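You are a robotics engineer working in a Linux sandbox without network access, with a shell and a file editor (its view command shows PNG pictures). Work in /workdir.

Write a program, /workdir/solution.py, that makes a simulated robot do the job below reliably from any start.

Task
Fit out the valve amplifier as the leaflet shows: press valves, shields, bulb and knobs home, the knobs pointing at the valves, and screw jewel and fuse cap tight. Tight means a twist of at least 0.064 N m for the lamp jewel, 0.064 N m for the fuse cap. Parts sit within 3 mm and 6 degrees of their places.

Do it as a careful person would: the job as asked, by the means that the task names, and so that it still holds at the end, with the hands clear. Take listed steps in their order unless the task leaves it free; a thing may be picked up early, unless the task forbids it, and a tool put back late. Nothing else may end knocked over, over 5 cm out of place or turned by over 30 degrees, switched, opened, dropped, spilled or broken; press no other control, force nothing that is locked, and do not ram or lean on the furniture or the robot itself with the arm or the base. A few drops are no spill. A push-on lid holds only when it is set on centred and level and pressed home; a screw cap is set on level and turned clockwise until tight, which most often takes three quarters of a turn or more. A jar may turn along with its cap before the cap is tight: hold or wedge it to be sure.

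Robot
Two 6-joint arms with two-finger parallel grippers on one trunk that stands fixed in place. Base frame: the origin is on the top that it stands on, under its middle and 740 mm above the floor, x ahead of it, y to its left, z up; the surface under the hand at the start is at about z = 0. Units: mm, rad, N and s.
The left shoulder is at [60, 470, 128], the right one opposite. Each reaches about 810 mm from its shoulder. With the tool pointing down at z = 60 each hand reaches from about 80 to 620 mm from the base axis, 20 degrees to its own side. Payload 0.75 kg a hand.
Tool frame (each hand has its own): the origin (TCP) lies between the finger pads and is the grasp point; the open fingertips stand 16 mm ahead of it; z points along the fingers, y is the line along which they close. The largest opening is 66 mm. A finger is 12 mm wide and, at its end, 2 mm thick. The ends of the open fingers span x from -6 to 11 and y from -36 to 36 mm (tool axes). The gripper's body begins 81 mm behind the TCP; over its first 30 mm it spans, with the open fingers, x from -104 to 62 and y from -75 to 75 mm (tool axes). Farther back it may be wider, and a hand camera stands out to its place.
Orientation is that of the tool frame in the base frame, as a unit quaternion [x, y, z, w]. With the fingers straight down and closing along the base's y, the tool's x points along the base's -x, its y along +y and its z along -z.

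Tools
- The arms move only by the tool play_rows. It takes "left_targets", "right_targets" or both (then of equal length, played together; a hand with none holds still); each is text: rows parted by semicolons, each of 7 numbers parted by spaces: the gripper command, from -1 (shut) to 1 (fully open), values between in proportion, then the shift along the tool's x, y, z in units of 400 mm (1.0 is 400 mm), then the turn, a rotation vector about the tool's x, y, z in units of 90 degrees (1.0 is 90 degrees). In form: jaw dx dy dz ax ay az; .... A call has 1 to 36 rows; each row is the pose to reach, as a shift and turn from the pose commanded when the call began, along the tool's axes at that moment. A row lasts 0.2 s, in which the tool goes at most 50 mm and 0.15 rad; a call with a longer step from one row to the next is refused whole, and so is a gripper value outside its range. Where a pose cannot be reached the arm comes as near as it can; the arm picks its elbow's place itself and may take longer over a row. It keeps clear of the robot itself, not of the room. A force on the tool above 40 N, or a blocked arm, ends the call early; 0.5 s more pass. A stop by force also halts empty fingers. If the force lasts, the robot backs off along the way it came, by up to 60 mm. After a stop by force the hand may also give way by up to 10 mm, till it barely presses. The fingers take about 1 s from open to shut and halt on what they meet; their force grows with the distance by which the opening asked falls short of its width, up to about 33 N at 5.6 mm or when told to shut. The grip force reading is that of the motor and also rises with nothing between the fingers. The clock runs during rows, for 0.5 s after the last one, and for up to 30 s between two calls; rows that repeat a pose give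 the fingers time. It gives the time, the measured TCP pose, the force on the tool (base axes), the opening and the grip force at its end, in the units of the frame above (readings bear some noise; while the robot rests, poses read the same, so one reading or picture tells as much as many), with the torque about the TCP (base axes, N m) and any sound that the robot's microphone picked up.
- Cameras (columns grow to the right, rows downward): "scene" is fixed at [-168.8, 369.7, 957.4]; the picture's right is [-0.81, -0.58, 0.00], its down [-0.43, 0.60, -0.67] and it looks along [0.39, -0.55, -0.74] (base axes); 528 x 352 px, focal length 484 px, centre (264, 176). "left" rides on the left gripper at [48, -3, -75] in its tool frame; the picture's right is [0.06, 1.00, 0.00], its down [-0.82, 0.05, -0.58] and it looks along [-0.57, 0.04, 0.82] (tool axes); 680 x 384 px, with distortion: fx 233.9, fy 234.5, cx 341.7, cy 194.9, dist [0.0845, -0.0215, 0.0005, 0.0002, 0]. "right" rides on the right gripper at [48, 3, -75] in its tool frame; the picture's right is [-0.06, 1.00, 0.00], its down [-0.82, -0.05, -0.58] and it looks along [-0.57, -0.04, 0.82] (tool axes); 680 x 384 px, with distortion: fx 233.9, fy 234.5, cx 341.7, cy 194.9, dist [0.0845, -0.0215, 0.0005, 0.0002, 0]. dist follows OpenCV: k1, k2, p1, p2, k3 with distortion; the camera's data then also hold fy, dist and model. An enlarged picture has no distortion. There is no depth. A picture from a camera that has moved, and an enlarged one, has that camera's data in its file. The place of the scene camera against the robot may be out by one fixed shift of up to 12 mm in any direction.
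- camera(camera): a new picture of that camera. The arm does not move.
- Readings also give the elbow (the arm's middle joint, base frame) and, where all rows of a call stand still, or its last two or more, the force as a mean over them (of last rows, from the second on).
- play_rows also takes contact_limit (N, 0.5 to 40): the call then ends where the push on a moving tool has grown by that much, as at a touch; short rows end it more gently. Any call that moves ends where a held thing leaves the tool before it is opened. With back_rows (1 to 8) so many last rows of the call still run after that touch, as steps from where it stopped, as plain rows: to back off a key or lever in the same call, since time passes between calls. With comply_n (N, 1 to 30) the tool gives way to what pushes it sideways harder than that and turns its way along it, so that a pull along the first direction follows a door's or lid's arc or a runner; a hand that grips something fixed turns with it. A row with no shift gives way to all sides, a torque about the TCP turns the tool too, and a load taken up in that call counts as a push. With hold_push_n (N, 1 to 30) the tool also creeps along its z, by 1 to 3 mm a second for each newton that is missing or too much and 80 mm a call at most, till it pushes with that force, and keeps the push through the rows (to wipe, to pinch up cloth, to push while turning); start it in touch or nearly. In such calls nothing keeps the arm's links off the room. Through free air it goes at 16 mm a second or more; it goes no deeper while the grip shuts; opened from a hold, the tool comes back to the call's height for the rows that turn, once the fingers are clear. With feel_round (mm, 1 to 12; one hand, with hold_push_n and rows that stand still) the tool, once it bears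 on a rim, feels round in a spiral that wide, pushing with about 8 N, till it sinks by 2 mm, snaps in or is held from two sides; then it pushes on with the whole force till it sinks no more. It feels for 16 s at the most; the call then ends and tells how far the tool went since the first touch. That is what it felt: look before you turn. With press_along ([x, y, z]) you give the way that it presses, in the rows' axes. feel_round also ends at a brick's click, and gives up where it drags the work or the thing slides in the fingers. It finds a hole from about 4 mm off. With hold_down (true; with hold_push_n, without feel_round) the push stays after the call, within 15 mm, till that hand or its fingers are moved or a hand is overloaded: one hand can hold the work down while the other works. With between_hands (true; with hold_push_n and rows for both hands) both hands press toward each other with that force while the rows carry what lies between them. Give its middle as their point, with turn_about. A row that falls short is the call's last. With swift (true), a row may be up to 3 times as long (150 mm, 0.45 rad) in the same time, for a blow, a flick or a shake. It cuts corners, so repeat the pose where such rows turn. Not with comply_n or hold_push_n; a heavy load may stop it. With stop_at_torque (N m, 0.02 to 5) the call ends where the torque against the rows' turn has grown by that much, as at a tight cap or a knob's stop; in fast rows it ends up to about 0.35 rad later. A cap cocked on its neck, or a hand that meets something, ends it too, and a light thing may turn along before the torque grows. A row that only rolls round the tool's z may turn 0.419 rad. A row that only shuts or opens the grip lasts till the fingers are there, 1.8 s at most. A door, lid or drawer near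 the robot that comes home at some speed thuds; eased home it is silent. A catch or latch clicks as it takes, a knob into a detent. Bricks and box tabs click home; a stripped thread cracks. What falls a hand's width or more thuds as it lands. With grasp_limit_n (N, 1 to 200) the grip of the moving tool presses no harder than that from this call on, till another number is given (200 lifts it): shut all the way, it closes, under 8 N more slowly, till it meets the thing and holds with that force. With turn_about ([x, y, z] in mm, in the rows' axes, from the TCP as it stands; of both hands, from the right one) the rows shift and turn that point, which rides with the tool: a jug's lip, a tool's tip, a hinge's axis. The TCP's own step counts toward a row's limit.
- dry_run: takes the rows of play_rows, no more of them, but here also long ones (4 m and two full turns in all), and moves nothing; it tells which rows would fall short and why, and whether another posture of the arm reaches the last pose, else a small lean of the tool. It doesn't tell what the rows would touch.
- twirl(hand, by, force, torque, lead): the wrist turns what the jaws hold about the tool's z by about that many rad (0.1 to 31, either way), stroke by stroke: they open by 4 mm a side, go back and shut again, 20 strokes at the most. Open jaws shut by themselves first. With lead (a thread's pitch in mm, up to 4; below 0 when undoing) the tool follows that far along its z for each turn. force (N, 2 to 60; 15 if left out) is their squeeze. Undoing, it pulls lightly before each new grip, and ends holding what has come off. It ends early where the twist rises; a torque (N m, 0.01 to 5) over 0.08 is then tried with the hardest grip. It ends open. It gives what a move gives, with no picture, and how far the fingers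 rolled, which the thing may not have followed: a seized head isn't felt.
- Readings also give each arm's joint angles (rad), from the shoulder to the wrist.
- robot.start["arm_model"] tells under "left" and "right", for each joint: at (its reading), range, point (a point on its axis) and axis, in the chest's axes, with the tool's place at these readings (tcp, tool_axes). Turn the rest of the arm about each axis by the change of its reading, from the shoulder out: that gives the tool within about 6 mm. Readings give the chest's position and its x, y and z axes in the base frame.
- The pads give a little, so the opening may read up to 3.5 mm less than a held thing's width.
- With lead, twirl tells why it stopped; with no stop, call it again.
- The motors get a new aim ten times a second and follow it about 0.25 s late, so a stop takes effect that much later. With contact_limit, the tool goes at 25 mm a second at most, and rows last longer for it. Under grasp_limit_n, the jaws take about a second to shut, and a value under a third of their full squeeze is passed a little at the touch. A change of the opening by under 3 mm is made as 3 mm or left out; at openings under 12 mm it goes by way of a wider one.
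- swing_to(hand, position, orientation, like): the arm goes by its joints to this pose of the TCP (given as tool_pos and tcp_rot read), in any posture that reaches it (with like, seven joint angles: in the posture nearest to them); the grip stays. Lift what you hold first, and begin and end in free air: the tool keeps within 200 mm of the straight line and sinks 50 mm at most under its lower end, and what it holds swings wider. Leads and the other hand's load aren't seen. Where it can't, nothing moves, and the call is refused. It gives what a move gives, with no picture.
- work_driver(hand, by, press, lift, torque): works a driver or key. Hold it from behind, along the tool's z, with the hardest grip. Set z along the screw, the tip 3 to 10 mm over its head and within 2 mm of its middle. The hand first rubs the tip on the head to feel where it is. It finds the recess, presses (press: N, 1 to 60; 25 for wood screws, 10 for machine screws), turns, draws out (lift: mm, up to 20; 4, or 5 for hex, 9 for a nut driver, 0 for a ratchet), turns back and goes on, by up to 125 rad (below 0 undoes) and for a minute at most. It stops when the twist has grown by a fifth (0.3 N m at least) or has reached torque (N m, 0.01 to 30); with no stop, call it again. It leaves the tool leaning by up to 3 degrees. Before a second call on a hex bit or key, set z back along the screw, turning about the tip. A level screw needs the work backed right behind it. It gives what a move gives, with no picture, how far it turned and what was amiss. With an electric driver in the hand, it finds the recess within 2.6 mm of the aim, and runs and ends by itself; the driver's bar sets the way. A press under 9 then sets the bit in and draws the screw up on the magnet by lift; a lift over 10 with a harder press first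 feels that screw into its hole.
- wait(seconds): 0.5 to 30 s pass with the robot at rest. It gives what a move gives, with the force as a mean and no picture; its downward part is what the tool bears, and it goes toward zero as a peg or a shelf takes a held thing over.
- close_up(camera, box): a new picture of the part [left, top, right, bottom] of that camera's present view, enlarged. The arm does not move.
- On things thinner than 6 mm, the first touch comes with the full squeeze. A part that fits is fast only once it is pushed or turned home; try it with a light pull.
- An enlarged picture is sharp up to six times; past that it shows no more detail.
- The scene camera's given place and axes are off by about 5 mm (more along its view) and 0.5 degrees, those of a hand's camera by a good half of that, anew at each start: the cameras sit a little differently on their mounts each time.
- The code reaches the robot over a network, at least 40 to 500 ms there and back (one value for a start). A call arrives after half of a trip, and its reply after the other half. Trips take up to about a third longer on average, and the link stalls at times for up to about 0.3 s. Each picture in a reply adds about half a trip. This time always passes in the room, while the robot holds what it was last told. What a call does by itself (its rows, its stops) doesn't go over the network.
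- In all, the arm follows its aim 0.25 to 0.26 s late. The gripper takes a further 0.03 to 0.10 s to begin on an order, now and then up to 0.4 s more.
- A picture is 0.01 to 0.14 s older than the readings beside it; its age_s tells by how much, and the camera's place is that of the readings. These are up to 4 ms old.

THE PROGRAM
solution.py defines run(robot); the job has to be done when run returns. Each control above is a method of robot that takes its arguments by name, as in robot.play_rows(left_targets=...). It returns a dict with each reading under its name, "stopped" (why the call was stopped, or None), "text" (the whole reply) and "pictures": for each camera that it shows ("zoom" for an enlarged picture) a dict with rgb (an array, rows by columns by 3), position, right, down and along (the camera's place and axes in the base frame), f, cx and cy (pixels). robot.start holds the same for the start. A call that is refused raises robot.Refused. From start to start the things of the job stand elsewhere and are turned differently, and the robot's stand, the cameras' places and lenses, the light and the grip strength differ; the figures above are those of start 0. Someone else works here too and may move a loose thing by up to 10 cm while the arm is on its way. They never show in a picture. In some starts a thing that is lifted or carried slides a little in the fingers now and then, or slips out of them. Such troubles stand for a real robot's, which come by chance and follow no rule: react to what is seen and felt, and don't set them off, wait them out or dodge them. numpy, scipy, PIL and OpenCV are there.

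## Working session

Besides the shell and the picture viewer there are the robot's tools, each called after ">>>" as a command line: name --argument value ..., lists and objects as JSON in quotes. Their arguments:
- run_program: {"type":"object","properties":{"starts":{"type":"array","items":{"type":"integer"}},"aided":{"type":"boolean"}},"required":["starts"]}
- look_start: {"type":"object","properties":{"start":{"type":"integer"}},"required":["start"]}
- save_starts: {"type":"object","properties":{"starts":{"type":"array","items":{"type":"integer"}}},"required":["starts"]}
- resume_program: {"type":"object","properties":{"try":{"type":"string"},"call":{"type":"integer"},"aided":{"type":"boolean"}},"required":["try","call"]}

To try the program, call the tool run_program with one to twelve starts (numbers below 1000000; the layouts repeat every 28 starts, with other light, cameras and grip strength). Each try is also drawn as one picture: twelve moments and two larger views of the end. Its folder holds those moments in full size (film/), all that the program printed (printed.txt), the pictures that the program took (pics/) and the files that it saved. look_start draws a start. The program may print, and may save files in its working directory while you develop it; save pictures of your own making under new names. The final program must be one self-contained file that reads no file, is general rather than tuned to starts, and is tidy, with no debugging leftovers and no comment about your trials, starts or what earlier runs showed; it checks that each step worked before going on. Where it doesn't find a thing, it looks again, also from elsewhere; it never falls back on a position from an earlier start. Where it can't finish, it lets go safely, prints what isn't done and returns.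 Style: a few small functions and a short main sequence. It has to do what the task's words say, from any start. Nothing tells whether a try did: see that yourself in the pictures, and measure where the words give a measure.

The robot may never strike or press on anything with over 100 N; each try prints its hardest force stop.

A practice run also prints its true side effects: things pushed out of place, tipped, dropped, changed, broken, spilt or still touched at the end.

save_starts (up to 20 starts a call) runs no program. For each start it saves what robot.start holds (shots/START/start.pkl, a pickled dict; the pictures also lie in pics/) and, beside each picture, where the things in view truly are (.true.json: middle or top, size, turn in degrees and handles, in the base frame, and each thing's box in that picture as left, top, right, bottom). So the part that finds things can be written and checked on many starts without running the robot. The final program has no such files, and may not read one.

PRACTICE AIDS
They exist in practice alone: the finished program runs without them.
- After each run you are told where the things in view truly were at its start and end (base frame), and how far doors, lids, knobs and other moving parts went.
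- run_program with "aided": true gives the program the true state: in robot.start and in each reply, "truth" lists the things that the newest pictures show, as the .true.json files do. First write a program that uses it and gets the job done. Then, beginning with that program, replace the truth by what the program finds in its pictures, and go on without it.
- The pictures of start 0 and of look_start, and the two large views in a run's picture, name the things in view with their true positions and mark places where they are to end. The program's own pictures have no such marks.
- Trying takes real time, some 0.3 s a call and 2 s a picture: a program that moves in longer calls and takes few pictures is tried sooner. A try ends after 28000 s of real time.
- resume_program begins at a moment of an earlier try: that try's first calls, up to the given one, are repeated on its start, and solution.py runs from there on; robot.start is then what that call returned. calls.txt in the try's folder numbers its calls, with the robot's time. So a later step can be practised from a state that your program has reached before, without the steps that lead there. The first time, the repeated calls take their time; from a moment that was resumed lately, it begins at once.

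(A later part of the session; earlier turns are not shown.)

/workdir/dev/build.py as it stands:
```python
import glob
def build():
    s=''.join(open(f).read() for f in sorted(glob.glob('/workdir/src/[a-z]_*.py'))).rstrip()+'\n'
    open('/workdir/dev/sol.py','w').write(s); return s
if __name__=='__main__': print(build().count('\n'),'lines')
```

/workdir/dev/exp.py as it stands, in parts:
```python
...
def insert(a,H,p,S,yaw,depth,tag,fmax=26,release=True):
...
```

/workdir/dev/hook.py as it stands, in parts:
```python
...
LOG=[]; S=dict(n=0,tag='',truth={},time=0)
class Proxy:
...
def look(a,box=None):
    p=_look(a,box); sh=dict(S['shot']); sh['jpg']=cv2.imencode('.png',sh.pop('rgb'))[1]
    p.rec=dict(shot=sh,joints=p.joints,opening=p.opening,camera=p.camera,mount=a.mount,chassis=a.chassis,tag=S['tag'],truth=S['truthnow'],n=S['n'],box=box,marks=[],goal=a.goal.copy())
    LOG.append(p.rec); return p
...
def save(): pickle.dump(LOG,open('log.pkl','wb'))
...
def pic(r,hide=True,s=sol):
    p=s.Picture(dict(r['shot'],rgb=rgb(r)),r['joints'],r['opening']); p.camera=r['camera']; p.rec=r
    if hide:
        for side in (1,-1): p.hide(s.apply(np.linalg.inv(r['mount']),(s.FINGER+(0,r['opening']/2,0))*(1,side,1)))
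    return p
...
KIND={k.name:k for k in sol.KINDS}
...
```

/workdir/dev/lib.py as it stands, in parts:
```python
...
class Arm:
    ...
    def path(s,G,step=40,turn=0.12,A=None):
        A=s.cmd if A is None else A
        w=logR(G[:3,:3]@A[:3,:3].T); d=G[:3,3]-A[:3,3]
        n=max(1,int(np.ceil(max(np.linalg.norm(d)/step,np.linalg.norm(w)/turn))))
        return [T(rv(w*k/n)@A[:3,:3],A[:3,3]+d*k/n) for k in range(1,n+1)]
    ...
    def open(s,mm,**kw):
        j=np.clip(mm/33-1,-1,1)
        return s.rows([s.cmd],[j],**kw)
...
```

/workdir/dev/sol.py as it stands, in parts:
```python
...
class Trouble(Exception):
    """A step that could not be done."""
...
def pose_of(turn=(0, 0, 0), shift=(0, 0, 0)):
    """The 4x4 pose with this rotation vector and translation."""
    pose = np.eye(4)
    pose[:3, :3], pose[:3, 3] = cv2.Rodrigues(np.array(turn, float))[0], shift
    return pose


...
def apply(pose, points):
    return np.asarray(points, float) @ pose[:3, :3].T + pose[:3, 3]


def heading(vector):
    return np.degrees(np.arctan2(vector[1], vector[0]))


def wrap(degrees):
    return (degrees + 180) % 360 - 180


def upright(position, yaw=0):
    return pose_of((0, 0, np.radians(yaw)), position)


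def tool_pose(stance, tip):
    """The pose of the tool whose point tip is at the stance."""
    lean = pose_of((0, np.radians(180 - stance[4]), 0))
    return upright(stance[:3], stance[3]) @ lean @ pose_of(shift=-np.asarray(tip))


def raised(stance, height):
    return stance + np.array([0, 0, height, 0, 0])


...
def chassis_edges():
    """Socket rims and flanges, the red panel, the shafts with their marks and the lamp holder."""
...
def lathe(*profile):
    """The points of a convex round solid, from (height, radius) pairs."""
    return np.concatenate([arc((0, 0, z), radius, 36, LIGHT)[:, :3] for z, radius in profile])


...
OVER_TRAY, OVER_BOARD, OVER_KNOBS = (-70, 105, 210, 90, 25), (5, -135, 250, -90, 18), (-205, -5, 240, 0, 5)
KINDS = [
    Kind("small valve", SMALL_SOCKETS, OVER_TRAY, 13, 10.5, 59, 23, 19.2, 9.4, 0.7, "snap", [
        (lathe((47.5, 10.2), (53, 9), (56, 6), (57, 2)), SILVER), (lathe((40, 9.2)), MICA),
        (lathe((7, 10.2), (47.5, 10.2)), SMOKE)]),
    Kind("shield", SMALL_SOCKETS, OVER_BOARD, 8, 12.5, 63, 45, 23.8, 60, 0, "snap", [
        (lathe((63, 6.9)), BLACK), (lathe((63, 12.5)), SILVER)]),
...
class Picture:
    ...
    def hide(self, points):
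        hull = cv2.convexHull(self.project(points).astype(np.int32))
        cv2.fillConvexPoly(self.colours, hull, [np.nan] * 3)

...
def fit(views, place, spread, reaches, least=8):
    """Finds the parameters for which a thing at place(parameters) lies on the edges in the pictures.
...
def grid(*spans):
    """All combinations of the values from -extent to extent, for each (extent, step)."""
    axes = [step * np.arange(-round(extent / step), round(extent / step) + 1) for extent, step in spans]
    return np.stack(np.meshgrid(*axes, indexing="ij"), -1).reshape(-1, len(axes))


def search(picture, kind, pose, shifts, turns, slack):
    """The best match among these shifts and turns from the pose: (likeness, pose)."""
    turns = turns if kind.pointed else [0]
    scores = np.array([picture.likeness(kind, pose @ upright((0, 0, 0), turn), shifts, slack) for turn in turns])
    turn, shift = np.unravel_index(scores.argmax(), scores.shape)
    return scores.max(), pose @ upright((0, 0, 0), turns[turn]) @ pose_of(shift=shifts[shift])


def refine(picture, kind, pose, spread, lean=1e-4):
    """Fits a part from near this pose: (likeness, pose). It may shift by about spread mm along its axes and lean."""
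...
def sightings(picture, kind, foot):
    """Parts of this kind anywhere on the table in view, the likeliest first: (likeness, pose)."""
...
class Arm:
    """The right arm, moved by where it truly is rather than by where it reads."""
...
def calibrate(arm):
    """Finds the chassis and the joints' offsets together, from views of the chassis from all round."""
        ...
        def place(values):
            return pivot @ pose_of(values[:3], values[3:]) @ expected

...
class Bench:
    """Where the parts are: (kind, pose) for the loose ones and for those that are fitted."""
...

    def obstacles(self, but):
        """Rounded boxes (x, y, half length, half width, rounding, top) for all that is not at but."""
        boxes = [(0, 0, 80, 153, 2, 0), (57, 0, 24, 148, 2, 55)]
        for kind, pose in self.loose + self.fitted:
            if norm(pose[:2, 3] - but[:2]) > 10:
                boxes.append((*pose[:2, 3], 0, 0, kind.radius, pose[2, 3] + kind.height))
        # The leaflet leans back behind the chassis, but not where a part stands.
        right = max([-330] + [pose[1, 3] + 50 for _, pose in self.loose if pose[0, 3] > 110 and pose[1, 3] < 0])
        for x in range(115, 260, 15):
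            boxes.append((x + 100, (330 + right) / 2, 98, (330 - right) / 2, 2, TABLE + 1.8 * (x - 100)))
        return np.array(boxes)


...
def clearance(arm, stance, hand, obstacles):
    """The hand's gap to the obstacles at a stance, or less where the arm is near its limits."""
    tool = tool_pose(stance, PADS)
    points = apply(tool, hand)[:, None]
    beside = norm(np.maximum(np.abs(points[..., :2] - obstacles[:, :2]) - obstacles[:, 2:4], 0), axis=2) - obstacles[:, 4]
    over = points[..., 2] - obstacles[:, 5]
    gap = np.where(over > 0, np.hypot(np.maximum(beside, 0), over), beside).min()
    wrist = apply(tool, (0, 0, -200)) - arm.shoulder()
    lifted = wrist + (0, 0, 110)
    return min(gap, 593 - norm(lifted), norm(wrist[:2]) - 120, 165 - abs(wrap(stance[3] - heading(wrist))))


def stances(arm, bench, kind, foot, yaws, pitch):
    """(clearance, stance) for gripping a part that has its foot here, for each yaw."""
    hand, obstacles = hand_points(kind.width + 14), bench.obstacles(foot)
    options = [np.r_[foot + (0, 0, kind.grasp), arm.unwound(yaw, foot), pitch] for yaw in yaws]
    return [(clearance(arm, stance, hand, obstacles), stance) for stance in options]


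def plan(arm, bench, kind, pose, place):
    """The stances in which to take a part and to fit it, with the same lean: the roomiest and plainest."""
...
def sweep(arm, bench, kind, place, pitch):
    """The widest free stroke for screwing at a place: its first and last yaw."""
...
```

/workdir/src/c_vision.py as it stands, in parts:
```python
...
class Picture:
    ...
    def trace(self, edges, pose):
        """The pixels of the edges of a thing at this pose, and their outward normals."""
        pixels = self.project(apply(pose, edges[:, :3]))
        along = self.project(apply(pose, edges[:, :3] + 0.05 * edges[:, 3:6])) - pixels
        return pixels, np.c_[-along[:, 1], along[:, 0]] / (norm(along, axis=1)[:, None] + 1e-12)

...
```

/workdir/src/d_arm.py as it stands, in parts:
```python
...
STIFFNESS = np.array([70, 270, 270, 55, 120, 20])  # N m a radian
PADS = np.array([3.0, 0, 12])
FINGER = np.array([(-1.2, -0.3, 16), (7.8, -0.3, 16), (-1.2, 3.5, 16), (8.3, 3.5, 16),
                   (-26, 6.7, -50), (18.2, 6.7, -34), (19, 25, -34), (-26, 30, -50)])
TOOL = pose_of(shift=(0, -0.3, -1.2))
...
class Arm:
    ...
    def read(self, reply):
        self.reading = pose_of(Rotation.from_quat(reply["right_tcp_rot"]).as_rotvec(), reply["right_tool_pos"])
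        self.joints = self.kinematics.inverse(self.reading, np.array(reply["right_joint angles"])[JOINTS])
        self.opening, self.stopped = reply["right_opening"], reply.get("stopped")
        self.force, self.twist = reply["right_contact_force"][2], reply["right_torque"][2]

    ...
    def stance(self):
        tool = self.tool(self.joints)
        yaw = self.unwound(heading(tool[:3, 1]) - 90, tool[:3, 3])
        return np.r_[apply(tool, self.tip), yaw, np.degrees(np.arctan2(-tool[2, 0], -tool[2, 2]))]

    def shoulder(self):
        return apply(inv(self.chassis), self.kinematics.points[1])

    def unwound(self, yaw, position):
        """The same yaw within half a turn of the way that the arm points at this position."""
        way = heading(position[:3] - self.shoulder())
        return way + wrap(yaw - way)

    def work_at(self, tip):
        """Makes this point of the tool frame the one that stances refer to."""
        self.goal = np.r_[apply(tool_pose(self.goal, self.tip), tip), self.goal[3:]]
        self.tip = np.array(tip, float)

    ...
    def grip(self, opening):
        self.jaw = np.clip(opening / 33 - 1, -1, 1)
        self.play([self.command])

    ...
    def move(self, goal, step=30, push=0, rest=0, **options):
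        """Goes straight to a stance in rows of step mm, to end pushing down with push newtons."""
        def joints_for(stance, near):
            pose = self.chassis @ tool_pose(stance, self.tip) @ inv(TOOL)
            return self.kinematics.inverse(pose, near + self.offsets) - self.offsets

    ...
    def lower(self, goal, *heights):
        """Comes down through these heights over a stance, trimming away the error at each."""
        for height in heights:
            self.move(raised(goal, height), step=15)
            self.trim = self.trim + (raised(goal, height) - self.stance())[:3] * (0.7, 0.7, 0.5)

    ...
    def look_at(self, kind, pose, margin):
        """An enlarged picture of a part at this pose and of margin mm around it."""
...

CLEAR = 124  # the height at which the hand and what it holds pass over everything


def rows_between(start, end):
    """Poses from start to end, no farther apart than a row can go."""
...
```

```bash
cd /workdir; python - <<'E'
import re
p='src/a_base.py'; s=open(p).read()
s=s.replace('''def raised(stance, height):''','''def stance_of(tool, tip):
    return np.r_[apply(tool, tip), heading(tool[:3, 1]) - 90, np.degrees(np.arctan2(-tool[2, 0], -tool[2, 2]))]


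def raised(stance, height):''')
open(p,'w').write(s)

p='src/d_arm.py'; s=open(p).read()
s=s.replace('''        tool = self.tool(self.joints)
        yaw = self.unwound(heading(tool[:3, 1]) - 90, tool[:3, 3])
        return np.r_[apply(tool, self.tip), yaw, np.degrees(np.arctan2(-tool[2, 0], -tool[2, 2]))]
''','''        return self.unwound(stance_of(self.tool(self.joints), self.tip))
''')
s=s.replace('''    def unwound(self, yaw, position):
        """The same yaw within half a turn of the way that the arm points at this position."""
        way = heading(position[:3] - self.shoulder())
        return way + wrap(yaw - way)
''','''    def unwound(self, stance):
        """The same stance, with its yaw within half a turn of the way that the arm points."""
        way = heading(stance[:3] - self.shoulder())
        return np.r_[stance[:3], way + wrap(stance[3] - way), stance[4]]

    def within_reach(self, stance):
        """The stance, drawn toward the shoulder as far as the arm's length demands."""
        wrist = apply(tool_pose(stance, self.tip), WRIST) - self.shoulder()
        share = min(1, np.sqrt(REACH ** 2 - wrist[2] ** 2) / norm(wrist[:2]))
        return stance + np.r_[(share - 1) * wrist[:2], 0, 0, 0]
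''')
s=s.replace("pose = self.chassis @ tool_pose(stance, self.tip) @ inv(TOOL)","pose = self.chassis @ tool_pose(self.within_reach(stance), self.tip) @ inv(TOOL)")
s=s.replace('''PADS = np.array([3.0, 0, 12])
''','''PADS, WRIST = np.array([3.0, 0, 12]), (0, 0, -200)
REACH = 595                                        # from the shoulder to the wrist
CLEAR = 124                                        # the height at which the hand passes over everything
''')
s=s.replace('''CLEAR = 124  # the height at which the hand and what it holds pass over everything


''','')
open(p,'w').write(s)

p='src/f_plan.py'; s=open(p).read()
s=s.replace("boxes = [(0, 0, 80, 153, 2, 0), (57, 0, 24, 148, 2, 55)]","boxes = [(0, 0, 78, 151, 2, 0), (58, -75, 16, 39, 2, 48), (58, 71, 14, 29, 2, 38), (58, 131, 0, 0, 13, 48)]")
s=s.replace('''    wrist = apply(tool, (0, 0, -200)) - arm.shoulder()
    lifted = wrist + (0, 0, 110)
    return min(gap, 593 - norm(lifted),''','''    wrist = apply(tool, WRIST) - arm.shoulder()
    return min(gap, REACH + 5 - norm(wrist + (0, 0, 55)),''')
s=s.replace("options = [np.r_[foot + (0, 0, kind.grasp), arm.unwound(yaw, foot), pitch] for yaw in yaws]","options = [arm.unwound(np.r_[foot + (0, 0, kind.grasp), yaw, pitch]) for yaw in yaws]")
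open(p,'w').write(s)
E
cat > src/g_take.py <<'E'
# ---------------------------------------------------------------- finding and taking a part

def body(kind, pose):
    return apply(pose, np.r_[lathe((0, kind.radius / 2)), np.concatenate([points for points, _ in kind.solids])])


def survey(arm, bench):
    """Finds the loose parts from the three lookouts."""
    bench.loose = []
    for lookout in (OVER_BOARD, OVER_KNOBS, OVER_TRAY):
        arm.travel(lookout)
        picture = arm.look_past_fingers((170, 0, 510, 192))
        for kind in sorted((kind for kind in KINDS if kind.lookout == lookout), key=lambda kind: -kind.radius):
            for likeness, pose in sightings(picture, kind, kind.foot)[:bench.wanted(kind)]:
                if likeness > 0.33:
                    bench.loose.append((kind, pose))
                    picture.hide(apply(inv(picture.camera), body(kind, pose)))


def overlook(arm, position):
    """A stance from which the camera has a good view of a place on the table."""
    way = position - arm.shoulder()
    pitch = np.clip((norm(way[:2]) - 400) / 7, 0, 30)
    return np.r_[position[:2] - 2.5 * pitch * way[:2] / norm(way[:2]), CLEAR, heading(way), pitch]


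def locate(arm, kind, pose, within):
    """Looks closely at a loose part and returns its pose."""
    picture = arm.look_at(kind, pose, within + 5)
    pose = search(picture, kind, pose, grid((within, 1), (within, 1), (0, 1)), range(-20, 21, 10), 0.7)[1]
    likeness, pose = refine(picture, kind, pose, (2, 2, 1))
    if likeness < 0.3:
        raise Trouble("it is not where it was seen")
    return pose


def check_grip(arm, kind):
    if abs(arm.opening - kind.width) > 3:
        raise Trouble("it is not between the fingers")


def take(arm, bench, kind, place):
    """Picks up a part. Returns its pose in the tool frame, and the yaw that it is to have at its place."""
    stock = [part for part in bench.loose if part[0] is kind]
    if not stock:
        raise Trouble("it was not found")
    part = min(stock, key=lambda part: norm(part[1][:2, 3] - place))
    arm.travel(overlook(arm, part[1][:3, 3]))
    pose = locate(arm, kind, part[1], 12)
    grasp, put = plan(arm, bench, kind, pose, place)
    arm.grip(kind.width + 14)
    arm.travel(grasp)
    over = kind.height - kind.grasp + 10
    arm.lower(grasp, over + 12, over)
    seen = locate(arm, kind, pose, 5)
    turn = wrap(heading(seen[:3, 0]) - heading(pose[:3, 0]))
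    grasp = np.r_[seen[:3, 3] + (0, 0, kind.grasp), grasp[3] + turn, grasp[4]]
    arm.lower(grasp, over - 4, over / 3, 0)
    held = inv(arm.tool(arm.joints)) @ upright(seen[:3, 3], heading(seen[:3, 0]) if kind.pointed else grasp[3])
    arm.grip(0)
    check_grip(arm, kind)
    bench.loose = [other for other in bench.loose if other is not part]
    arm.move(raised(grasp, 10), step=4)
    arm.move(raised(grasp, 35), step=10)
    check_grip(arm, kind)
    return held, 0 if kind.pointed else put[3]


E
cat > src/h_fit.py <<'E'
# ---------------------------------------------------------------- fitting a part

def line_up(arm, bench, kind, place, held, yaw):
    """Brings the held part over its place. Returns the stance that has it home, as a look at both shows it."""
    def seat():
        arm.work_at(held[:3, 3])
        return arm.unwound(stance_of(upright((*place, kind.home), yaw) @ inv(held), arm.tip))

    over = kind.entry - kind.home + 20
    stance = seat()
    arm.travel(stance)
    arm.lower(stance, over + 15, over)
    check_grip(arm, kind)
    picture = arm.look_at(kind, arm.tool(arm.joints) @ held, 25)
    tool = picture.camera @ inv(arm.mount)
    pose = search(picture, kind, tool @ held, grid((5, 1), (1, 1), (6, 1)), range(-15, 16, 5), 0.7)[1]
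    likeness, pose = refine(picture, kind, pose, (2, 0.5, 2), lean=0.03)
    held = inv(tool) @ pose
    to_camera, edges = inv(picture.camera), chassis_edges()
    for other in bench.fitted + [(kind, pose)]:
        picture.hide(apply(to_camera, body(*other)))
    shift = fit([(picture, lambda _: edges)], lambda shift: to_camera @ pose_of(shift=shift), (1, 1, 0.5), (8, 5, 3, 2, 1.5))[0]
    return seat() + np.r_[shift, 0, 0]


def press(arm, kind, seat, most):
    """Lowers the part to its seat, pushing harder as it resists. Tells whether it snapped home."""
    depth = kind.entry - kind.home
    arm.lower(seat, depth + 10, depth + 5, depth + 2)
    free, load = arm.force, 0
    for _ in range(50):
        height = min(arm.goal[2], arm.stance()[2] - (1 if load > 4 else 2.5)) - seat[2]
        if "snap" in arm.move(raised(seat, height), step=2, push=min(load + 3, most)):
            return True
        load = max(arm.force - free, 0)
        if arm.stopped or load > most - 2 or height < -8:
            return False
    return False


def let_go(arm, kind):
    """Eases off, opens the fingers and lifts them clear of the part."""
    arm.move(np.r_[arm.goal[:2], arm.stance()[2], arm.goal[3:]])
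    arm.grip(kind.width + 9)
    arm.work_at(PADS)
    arm.move(raised(arm.goal, kind.height - kind.grasp + 12), step=8)


def screw(arm, bench, kind, seat):
    """Turns the part clockwise, stroke by stroke, until it is tight."""
    first, last = sweep(arm, bench, kind, seat[:2], seat[4])
    for _ in range(30):
        arm.move(np.r_[seat[:2], arm.stance()[2], last, seat[4]], push=2, stop_at_torque=0.1)
        if arm.stopped:
            return
        height = arm.stance()[2]
        arm.grip(kind.width + 7)
        arm.move(np.r_[seat[:2], height, first, seat[4]])
        arm.grip(0)
    raise Trouble("it does not get tight")


def fit_part(arm, bench, kind, place):
    held, yaw = take(arm, bench, kind, place)
    seat = line_up(arm, bench, kind, place, held, yaw)
    snapped = press(arm, kind, seat, 30 if kind.fixing == "snap" else 7)
    if kind.fixing == "screw":
        screw(arm, bench, kind, seat)
    let_go(arm, kind)
    bench.fitted.append((kind, upright((*place, kind.home))))
    return snapped


E
python - <<'E'
p='/workdir/src/f_plan.py'; s=open(p).read()
s=s.replace('''    def obstacles(self, but):''','''    def wanted(self, kind):
        return len(kind.places) - sum(other is kind for other, _ in self.fitted)

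    def obstacles(self, but):''')
open(p,'w').write(s)
E
python dev/build.py
cat > dev/t_survey.py <<'E'
from hook import *
from sol import *
import glob
GT=pickle.load(open('gt.pkl','rb'))
class A:
    def __init__(s,L): s.L=list(L); s.p=[]
    def travel(s,l): pass
    def look_past_fingers(s,b): s.p.append(pic(s.L.pop(0))); return s.p[-1]
for run in sys.argv[1:] or [os.path.basename(d) for d in sorted(glob.glob('/workdir/runs/024_*'))]:
    a=A(r for r in load(run) if r['tag']=='lookout'); b=Bench(); t=time.time(); survey(a,b)
    print(run,len(b.loose),' '.join('%s %.1f'%(k.name[:2],min(norm(P[:2,3]-p[:2,3]) for nm,P in GT[run] if nm==k.name)) for k,p in b.loose),round(time.time()-t),flush=True)
E
cd dev; python t_survey.py
```

```text
847 lines
024_start1 18 sh 0.5 sh 0.5 sh 0.7 je 1.2 fu 0.8 bu 1.1 fu 1.0 kn 0.4 kn 0.5 kn 0.5 kn 0.5 kn 0.5 re 0.9 po 0.4 po 1.3 sm 0.5 sm 1.3 sm 2.2 30
024_start12 18 sh 1.1 sh 0.3 sh 0.9 je 0.2 fu 0.3 bu 1.3 fu 0.4 kn 1.1 kn 1.2 kn 0.6 kn 0.8 kn 0.3 re 1.3 po 1.1 po 0.6 sm 2.6 sm 1.6 sm 1.5 30
024_start13 18 sh 1.0 sh 0.7 sh 1.1 je 0.5 fu 0.6 bu 2.4 fu 0.5 kn 1.2 kn 0.6 kn 0.3 kn 0.8 kn 1.5 re 1.0 po 0.4 po 0.8 sm 2.1 sm 1.6 sm 1.2 30
024_start14 18 sh 0.8 sh 0.8 sh 1.5 je 1.2 fu 1.2 bu 2.3 fu 0.7 kn 0.7 kn 0.8 kn 0.4 kn 0.9 kn 0.9 re 1.0 po 0.3 po 0.8 sm 1.6 sm 0.9 sm 1.3 30
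024_start17 18 sh 0.9 sh 0.5 sh 0.5 je 0.6 fu 1.1 bu 0.3 fu 1.1 kn 1.0 kn 1.5 kn 1.3 kn 0.5 kn 0.7 re 1.1 po 0.4 po 1.4 sm 0.8 sm 1.2 sm 3.0 27
024_start2 18 sh 0.8 sh 0.8 sh 1.5 je 1.2 fu 0.2 bu 1.7 fu 0.6 kn 0.5 kn 0.2 kn 0.4 kn 0.2 kn 0.8 re 1.3 po 0.5 po 1.1 sm 2.2 sm 1.1 sm 0.9 26
024_start3 18 sh 1.2 sh 0.6 sh 1.0 je 2.2 fu 0.9 bu 2.3 fu 0.6 kn 1.3 kn 0.5 kn 1.4 kn 0.8 kn 1.0 re 1.5 po 0.5 po 2.0 sm 4.0 sm 2.4 sm 2.0 28
024_start5 18 sh 0.2 sh 0.9 sh 0.5 je 1.5 fu 0.9 bu 0.6 fu 0.4 kn 0.4 kn 0.8 kn 0.9 kn 0.7 kn 0.7 re 1.1 po 0.3 po 0.9 sm 1.4 sm 1.2 sm 2.6 27
024_start7 18 sh 0.7 sh 0.5 sh 0.9 je 1.4 fu 0.9 bu 0.7 fu 0.3 kn 1.8 kn 0.6 kn 0.5 kn 1.1 kn 0.4 re 0.6 po 0.4 po 0.7 sm 1.9 sm 2.1 sm 2.2 29
024_start9 18 sh 0.2 sh 1.1 sh 0.9 je 0.8 fu 0.5 bu 1.0 fu 0.1 kn 0.4 kn 0.7 kn 0.2 kn 1.0 kn 0.9 re 0.6 po 1.0 po 0.3 sm 0.7 sm 1.2 sm 2.5 26
```

```bash
cd /workdir; cat > dev/trace.py <<'E'
"""dev only: traces the steps into trace.txt"""
from hook import *
import hook
from numpy.linalg import inv,norm
OUT=open('trace.txt','w',buffering=1)
def say(*a): print(*a,file=OUT)
hook.print=say
def wrapf(owner,name,after=None,before=None):
    f=getattr(owner,name)
    def g(*a,**k):
        if before: before(*a,**k)
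        r=f(*a,**k)
        if after: after(r,*a,**k)
        return r
    setattr(owner,name,g)
def tag(t):
    def f(*a,**k): S['tag']=t
    return f
def refined(r,picture,kind,pose,*a,**k):
    if S['tag']=='lookout': return
    picture.rec['marks'].append((kind.name,r[1],'%.2f'%r[0]))
    say(f"  pic{len(LOG)-1} {S['tag']} like {r[0]:.2f} at",r[1][:3,3].round(1),'head %.0f tilt %.1f'%(sol.heading(r[1][:3,0]),np.degrees(np.arccos(min(1,r[1][2,2])))))
wrapf(sol,'refine',refined)
for n,t in (('survey','lookout'),('take','take'),('line_up','hover'),('press','press'),('screw','screw'),('let_go','letgo'),('inspect','inspect')):
    if hasattr(sol,n): wrapf(sol,n,before=tag(t))
wrapf(sol,'plan',lambda r,arm,bench,kind,*a:say('  plan',r[0].round(),r[1].round(),'gaps',[round(sol.stances(arm,bench,kind,u[:3]-(0,0,kind.grasp),[u[3]],u[4])[0][0]) for u in r[:2]]))
wrapf(sol,'sweep',lambda r,*a:say('  sweep',np.round(r)))
wrapf(sol,'take',lambda r,arm,*a:say('  took, opening',arm.opening,'held',r[0][:3,3].round(1)))
wrapf(sol,'line_up',lambda r,arm,bench,kind,place,*a:say('  seat',(r-np.r_[place,kind.home,0,0]).round(1),'tip',arm.tip.round(1),'opening',arm.opening))
def moved(r,arm,goal,*a,**k):
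    if S['tag'] in('press','screw','letgo'):
        e=arm.stance()-goal
        say(f"    {S['n']} {S['tag']} z {arm.stance()[2]:.1f} yaw {arm.stance()[3]:.0f} err {e[0]:.1f} {e[1]:.1f} {e[2]:.1f} {e[3]:.1f} {e[4]:.1f} push {k.get('push',0):.0f} F",np.round(arm.robot.last['right_contact_force']).astype(int),f"T {arm.twist:.2f} o {arm.opening}")
wrapf(sol.Arm,'move',moved)
def checkpoint(arm,bench,i):
    d={k:v for k,v in arm.__dict__.items() if k!='robot'}
    b={k:[(x.name,p) for x,p in v] for k,v in bench.__dict__.items()}
    pickle.dump((d,b,S['n']),open(f'ck{i}.pkl','wb')); say(f"== {i} call {S['n']} t {S['time']:.0f}")
def restore(robot,path):
    d,b,n=pickle.load(open(path,'rb')); arm=sol.Arm.__new__(sol.Arm); arm.__dict__.update(d); arm.robot=robot; S['n']=n
    bench=sol.Bench(); bench.__dict__.update({k:[(KIND[x],p) for x,p in v] for k,v in b.items()})
    if 'right_tool_pos' in robot.start: arm.read(robot.start)
    return arm,bench
E
cat > solution.py <<'E'
import sys; sys.path.insert(0,'/workdir/dev')
import importlib.util
spec=importlib.util.spec_from_file_location('tr','/workdir/dev/trace.py'); tr=importlib.util.module_from_spec(spec); spec.loader.exec_module(tr)
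from hook import *
RESUME=None
def run(robot):
    robot=Proxy(robot); first=0
    try:
        if RESUME: arm,bench=tr.restore(robot,'/workdir/runs/%s/ck%d.pkl'%RESUME); first=RESUME[1]
        else:
            arm,bench=sol.Arm(robot),sol.Bench(); sol.calibrate(arm); sol.survey(arm,bench)
        for i,(kind,place) in list(enumerate([(k,p) for k in sol.KINDS for p in k.places]))[first:]:
            tr.checkpoint(arm,bench,i); tr.say(kind.name,place)
            try: r=sol.fit_part(arm,bench,kind,place); print(i,r,end='; ')
            except sol.Trouble as e:
                print(i,e); tr.say('TROUBLE',e); arm.grip(kind.width+12); arm.work_at(sol.PADS); arm.travel(arm.goal)
        arm.travel((-120,0,150,0,20)); S['tag']='end'; arm.look()
    finally: save()
E
mv dev/trace.py dev/tracing.py; sed -i "s#^import importlib.util##; s#^spec=importlib.*#import tracing as tr#" solution.py
```

```text
(no output)
```

>>> run_program --starts '[0]' --aided true

```text
start 0: the program crashed; ended at 101 s after 56 calls; force stops 0; side effects: none; picture: runs/025_start0/film.png
truly, at the start (base frame, mm): glass fuse middle [365.0, -450.0, 24.0], turned -72.0 degrees; small valve middle [212.0, -6.0, 43.0], turned -86.0 degrees; valve shield middle [277.0, -535.0, 40.0], turned -72.0 degrees; small valve middle [297.0, 0.0, 43.0], turned -86.0 degrees; valve shield middle [353.0, -511.0, 40.0], turned -72.0 degrees; small valve middle [382.0, 6.0, 43.0], turned -86.0 degrees; valve shield middle [429.0, -486.0, 40.0], turned -72.0 degrees; power valve middle [209.0, 48.0, 49.0], turned -86.0 degrees; power valve middle [293.0, 54.0, 49.0], turned -86.0 degrees; rectifier valve middle [378.0, 60.0, 57.0], turned -86.0 degrees; pilot bulb middle [251.0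, -487.0, 21.0], turned -72.0 degrees; lamp jewel middle [308.0, -469.0, 20.0], turned -72.0 degrees; fuse cap middle [422.0, -431.0, 17.0], turned -72.0 degrees; pointer knob middle [166.0, -122.0, 8.0], turned -55.0 degrees; pointer knob middle [279.0, -182.0, 8.0], turned -154.0 degrees; pointer knob middle [184.0, -200.0, 8.0], turned -115.0 degrees
truly, at the end (base frame, mm): small valve middle [212.0, -6.0, 43.0], turned -86.0 degrees; valve shield middle [277.0, -535.0, 40.0], turned -72.0 degrees; small valve middle [297.0, 0.0, 43.0], turned -86.0 degrees; valve shield middle [353.0, -511.0, 40.0], turned -72.0 degrees; small valve middle [378.0, -84.0, 82.0], turned -105.0 degrees; valve shield middle [429.0, -486.0, 40.0], turned -72.0 degrees; power valve middle [208.0, 48.0, 49.0], turned -86.0 degrees; power valve middle [293.0, 54.0, 49.0], turned -86.0 degrees; rectifier valve middle [378.0, 60.0, 57.0], turned -86.0 degrees; lamp jewel middle [308.0, -469.0, 20.0], turned -72.0 degrees; fuse cap middle [422.0, -431.0, 17.0], turned -72.0 degrees; pointer knob middle [166.0, -122.0, 8.0], turned -55.0 degrees; pointer knob middle [279.0, -182.0, 8.0], turned -154.0 degrees; pointer knob middle [184.0, -200.0, 8.0], turned -115.0 degrees; pointer knob middle [244.0, -266.0, 8.0], turned -53.0 degrees; pointer knob middle [161.0, -278.0, 8.0], turned -96.0 degrees
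Traceback (most recent call last):
  File "solution.py", line 14, in run
    try: r=sol.fit_part(arm,bench,kind,place); print(i,r,end='; ')
                                               ~~~~~^^^^^^^^^^^^^^
TypeError: say() got an unexpected keyword argument 'end'
```

```bash
cd /workdir; sed -i 's/^from hook import \*$/from hook import Proxy,S,save,sol/' solution.py; sed -i 's/^hook.print=say/hook.print=say; print=__builtins__["print"]/' dev/tracing.py; cat runs/025_start0/trace.txt; tail -5 runs/025_start0/calls.txt | cut -c1-200
```

```text
== 0 call 29 t 66
small valve (0, 126)
  pic13 take like 0.64 at [  3.8 215.9 -38.3] head 0 tilt 0.0
  plan [  4. 216. -15.  70.  10.] [  0. 126.  24.  50.  10.] gaps [12, 18]
  pic14 take like 0.52 at [  3.7 216.5 -38.1] head 0 tilt 0.0
  took, opening 19.2 held [ 7.2 -0.6 35.5]
  pic15 hover like 0.28 at [ -2.3 127.4  32.3] head 50 tilt 0.4
  seat [-0.1  0.3  0.2 50.2 11.1] tip [ 8.9  0.7 34. ] opening 19.2
    48 press z 20.3 yaw 51 err -0.1 -0.1 0.8 0.3 0.2 push 0 F [0 2 1] T -0.03 o 19.2
    49 press z 15.2 yaw 51 err 0.4 -0.5 0.7 0.5 0.2 push 0 F [0 1 2] T -0.01 o 19.2
    50 press z 12.1 yaw 51 err 0.4 -0.7 0.6 0.5 0.2 push 0 F [1 1 2] T 0.01 o 19.2
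    51 press z 7.9 yaw 50 err -0.8 -1.2 -1.7 0.3 0.2 push 3 F [-1 -2  5] T -0.01 o 19.2
    52 press z 5.4 yaw 51 err -1.0 -0.9 0.0 0.4 0.2 push 6 F [-2 -3 14] T 0.00 o 19.2
    53 heard: snap
    53 press z 1.1 yaw 51 err -0.7 -0.9 -3.4 0.4 -0.1 push 15 F [ 1  0 19] T 0.01 o 19.2
    54 letgo z 1.3 yaw 51 err -0.6 -0.9 0.2 0.4 -0.1 push 0 F [-2 -2 10] T 0.03 o 19.2
    56 letgo z 75.1 yaw 50 err 0.7 0.4 3.3 0.2 0.6 push 0 F [-1  1 -3] T 0.02 o 28.2
52 95.7 s play_rows
53 96.7 s play_rows
54 97.9 s play_rows
55 98.9 s play_rows
56 100.7 s play_rows
```

>>> run_program --starts '[0]' --aided true

```text
start 0: the program ran to its end; ended at 896 s after 700 calls; force stops 0; side effects: none; picture: runs/026_start0/film.png
truly, at the start (base frame, mm): glass fuse middle [365.0, -450.0, 24.0], turned -72.0 degrees; small valve middle [212.0, -6.0, 43.0], turned -86.0 degrees; valve shield middle [277.0, -535.0, 40.0], turned -72.0 degrees; small valve middle [297.0, 0.0, 43.0], turned -86.0 degrees; valve shield middle [353.0, -511.0, 40.0], turned -72.0 degrees; small valve middle [382.0, 6.0, 43.0], turned -86.0 degrees; valve shield middle [429.0, -486.0, 40.0], turned -72.0 degrees; power valve middle [209.0, 48.0, 49.0], turned -86.0 degrees; power valve middle [293.0, 54.0, 49.0], turned -86.0 degrees; rectifier valve middle [378.0, 60.0, 57.0], turned -86.0 degrees; pilot bulb middle [251.0, -487.0, 21.0], turned -72.0 degrees; lamp jewel middle [308.0, -469.0, 20.0], turned -72.0 degrees; fuse cap middle [422.0, -431.0, 17.0], turned -72.0 degrees; pointer knob middle [166.0, -122.0, 8.0], turned -55.0 degrees; pointer knob middle [279.0, -182.0, 8.0], turned -154.0 degrees; pointer knob middle [184.0, -200.0, 8.0], turned -115.0 degrees
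truly, at the end (base frame, mm): glass fuse middle [352.0, -338.0, 53.0], turned -16.0 degrees; valve shield middle [378.0, -176.0, 83.0], turned 7.0 degrees; valve shield middle [378.0, -130.0, 83.0], turned 5.0 degrees; small valve middle [378.0, -84.0, 82.0], turned -105.0 degrees; valve shield middle [378.0, -84.0, 83.0], turned -23.0 degrees; power valve middle [378.0, -280.0, 94.0], turned -85.0 degrees; power valve middle [377.0, -228.0, 95.0], turned -115.0 degrees; rectifier valve middle [389.0, -317.0, 90.0], turned -95.0 degrees; pilot bulb middle [283.0, -248.0, 5.0], turned -33.0 degrees; lamp jewel middle [322.0, -301.0, 74.0], turned 80.0 degrees; fuse cap middle [322.0, -343.0, 77.0], turned -55.0 degrees; pointer knob middle [166.0, -122.0, 8.0], turned -55.0 degrees; pointer knob middle [279.0, -182.0, 8.0], turned -154.0 degrees; pointer knob middle [184.0, -200.0, 8.0], turned -115.0 degrees; pointer knob middle [325.0, -258.0, 61.0], turned -89.0 degrees; pointer knob middle [161.0, -278.0, 8.0], turned -96.0 degrees
0 True; 1 True; 2 True; 3 False; 4 True; 5 True; 6 True; 7 True; 8 False; 9 False; 10 False; 11 False; 12 False; 13 there is no room for the hand
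14 there is no room for the hand
15 there is no room for the hand
16 there is no room for the hand
17 True;
```

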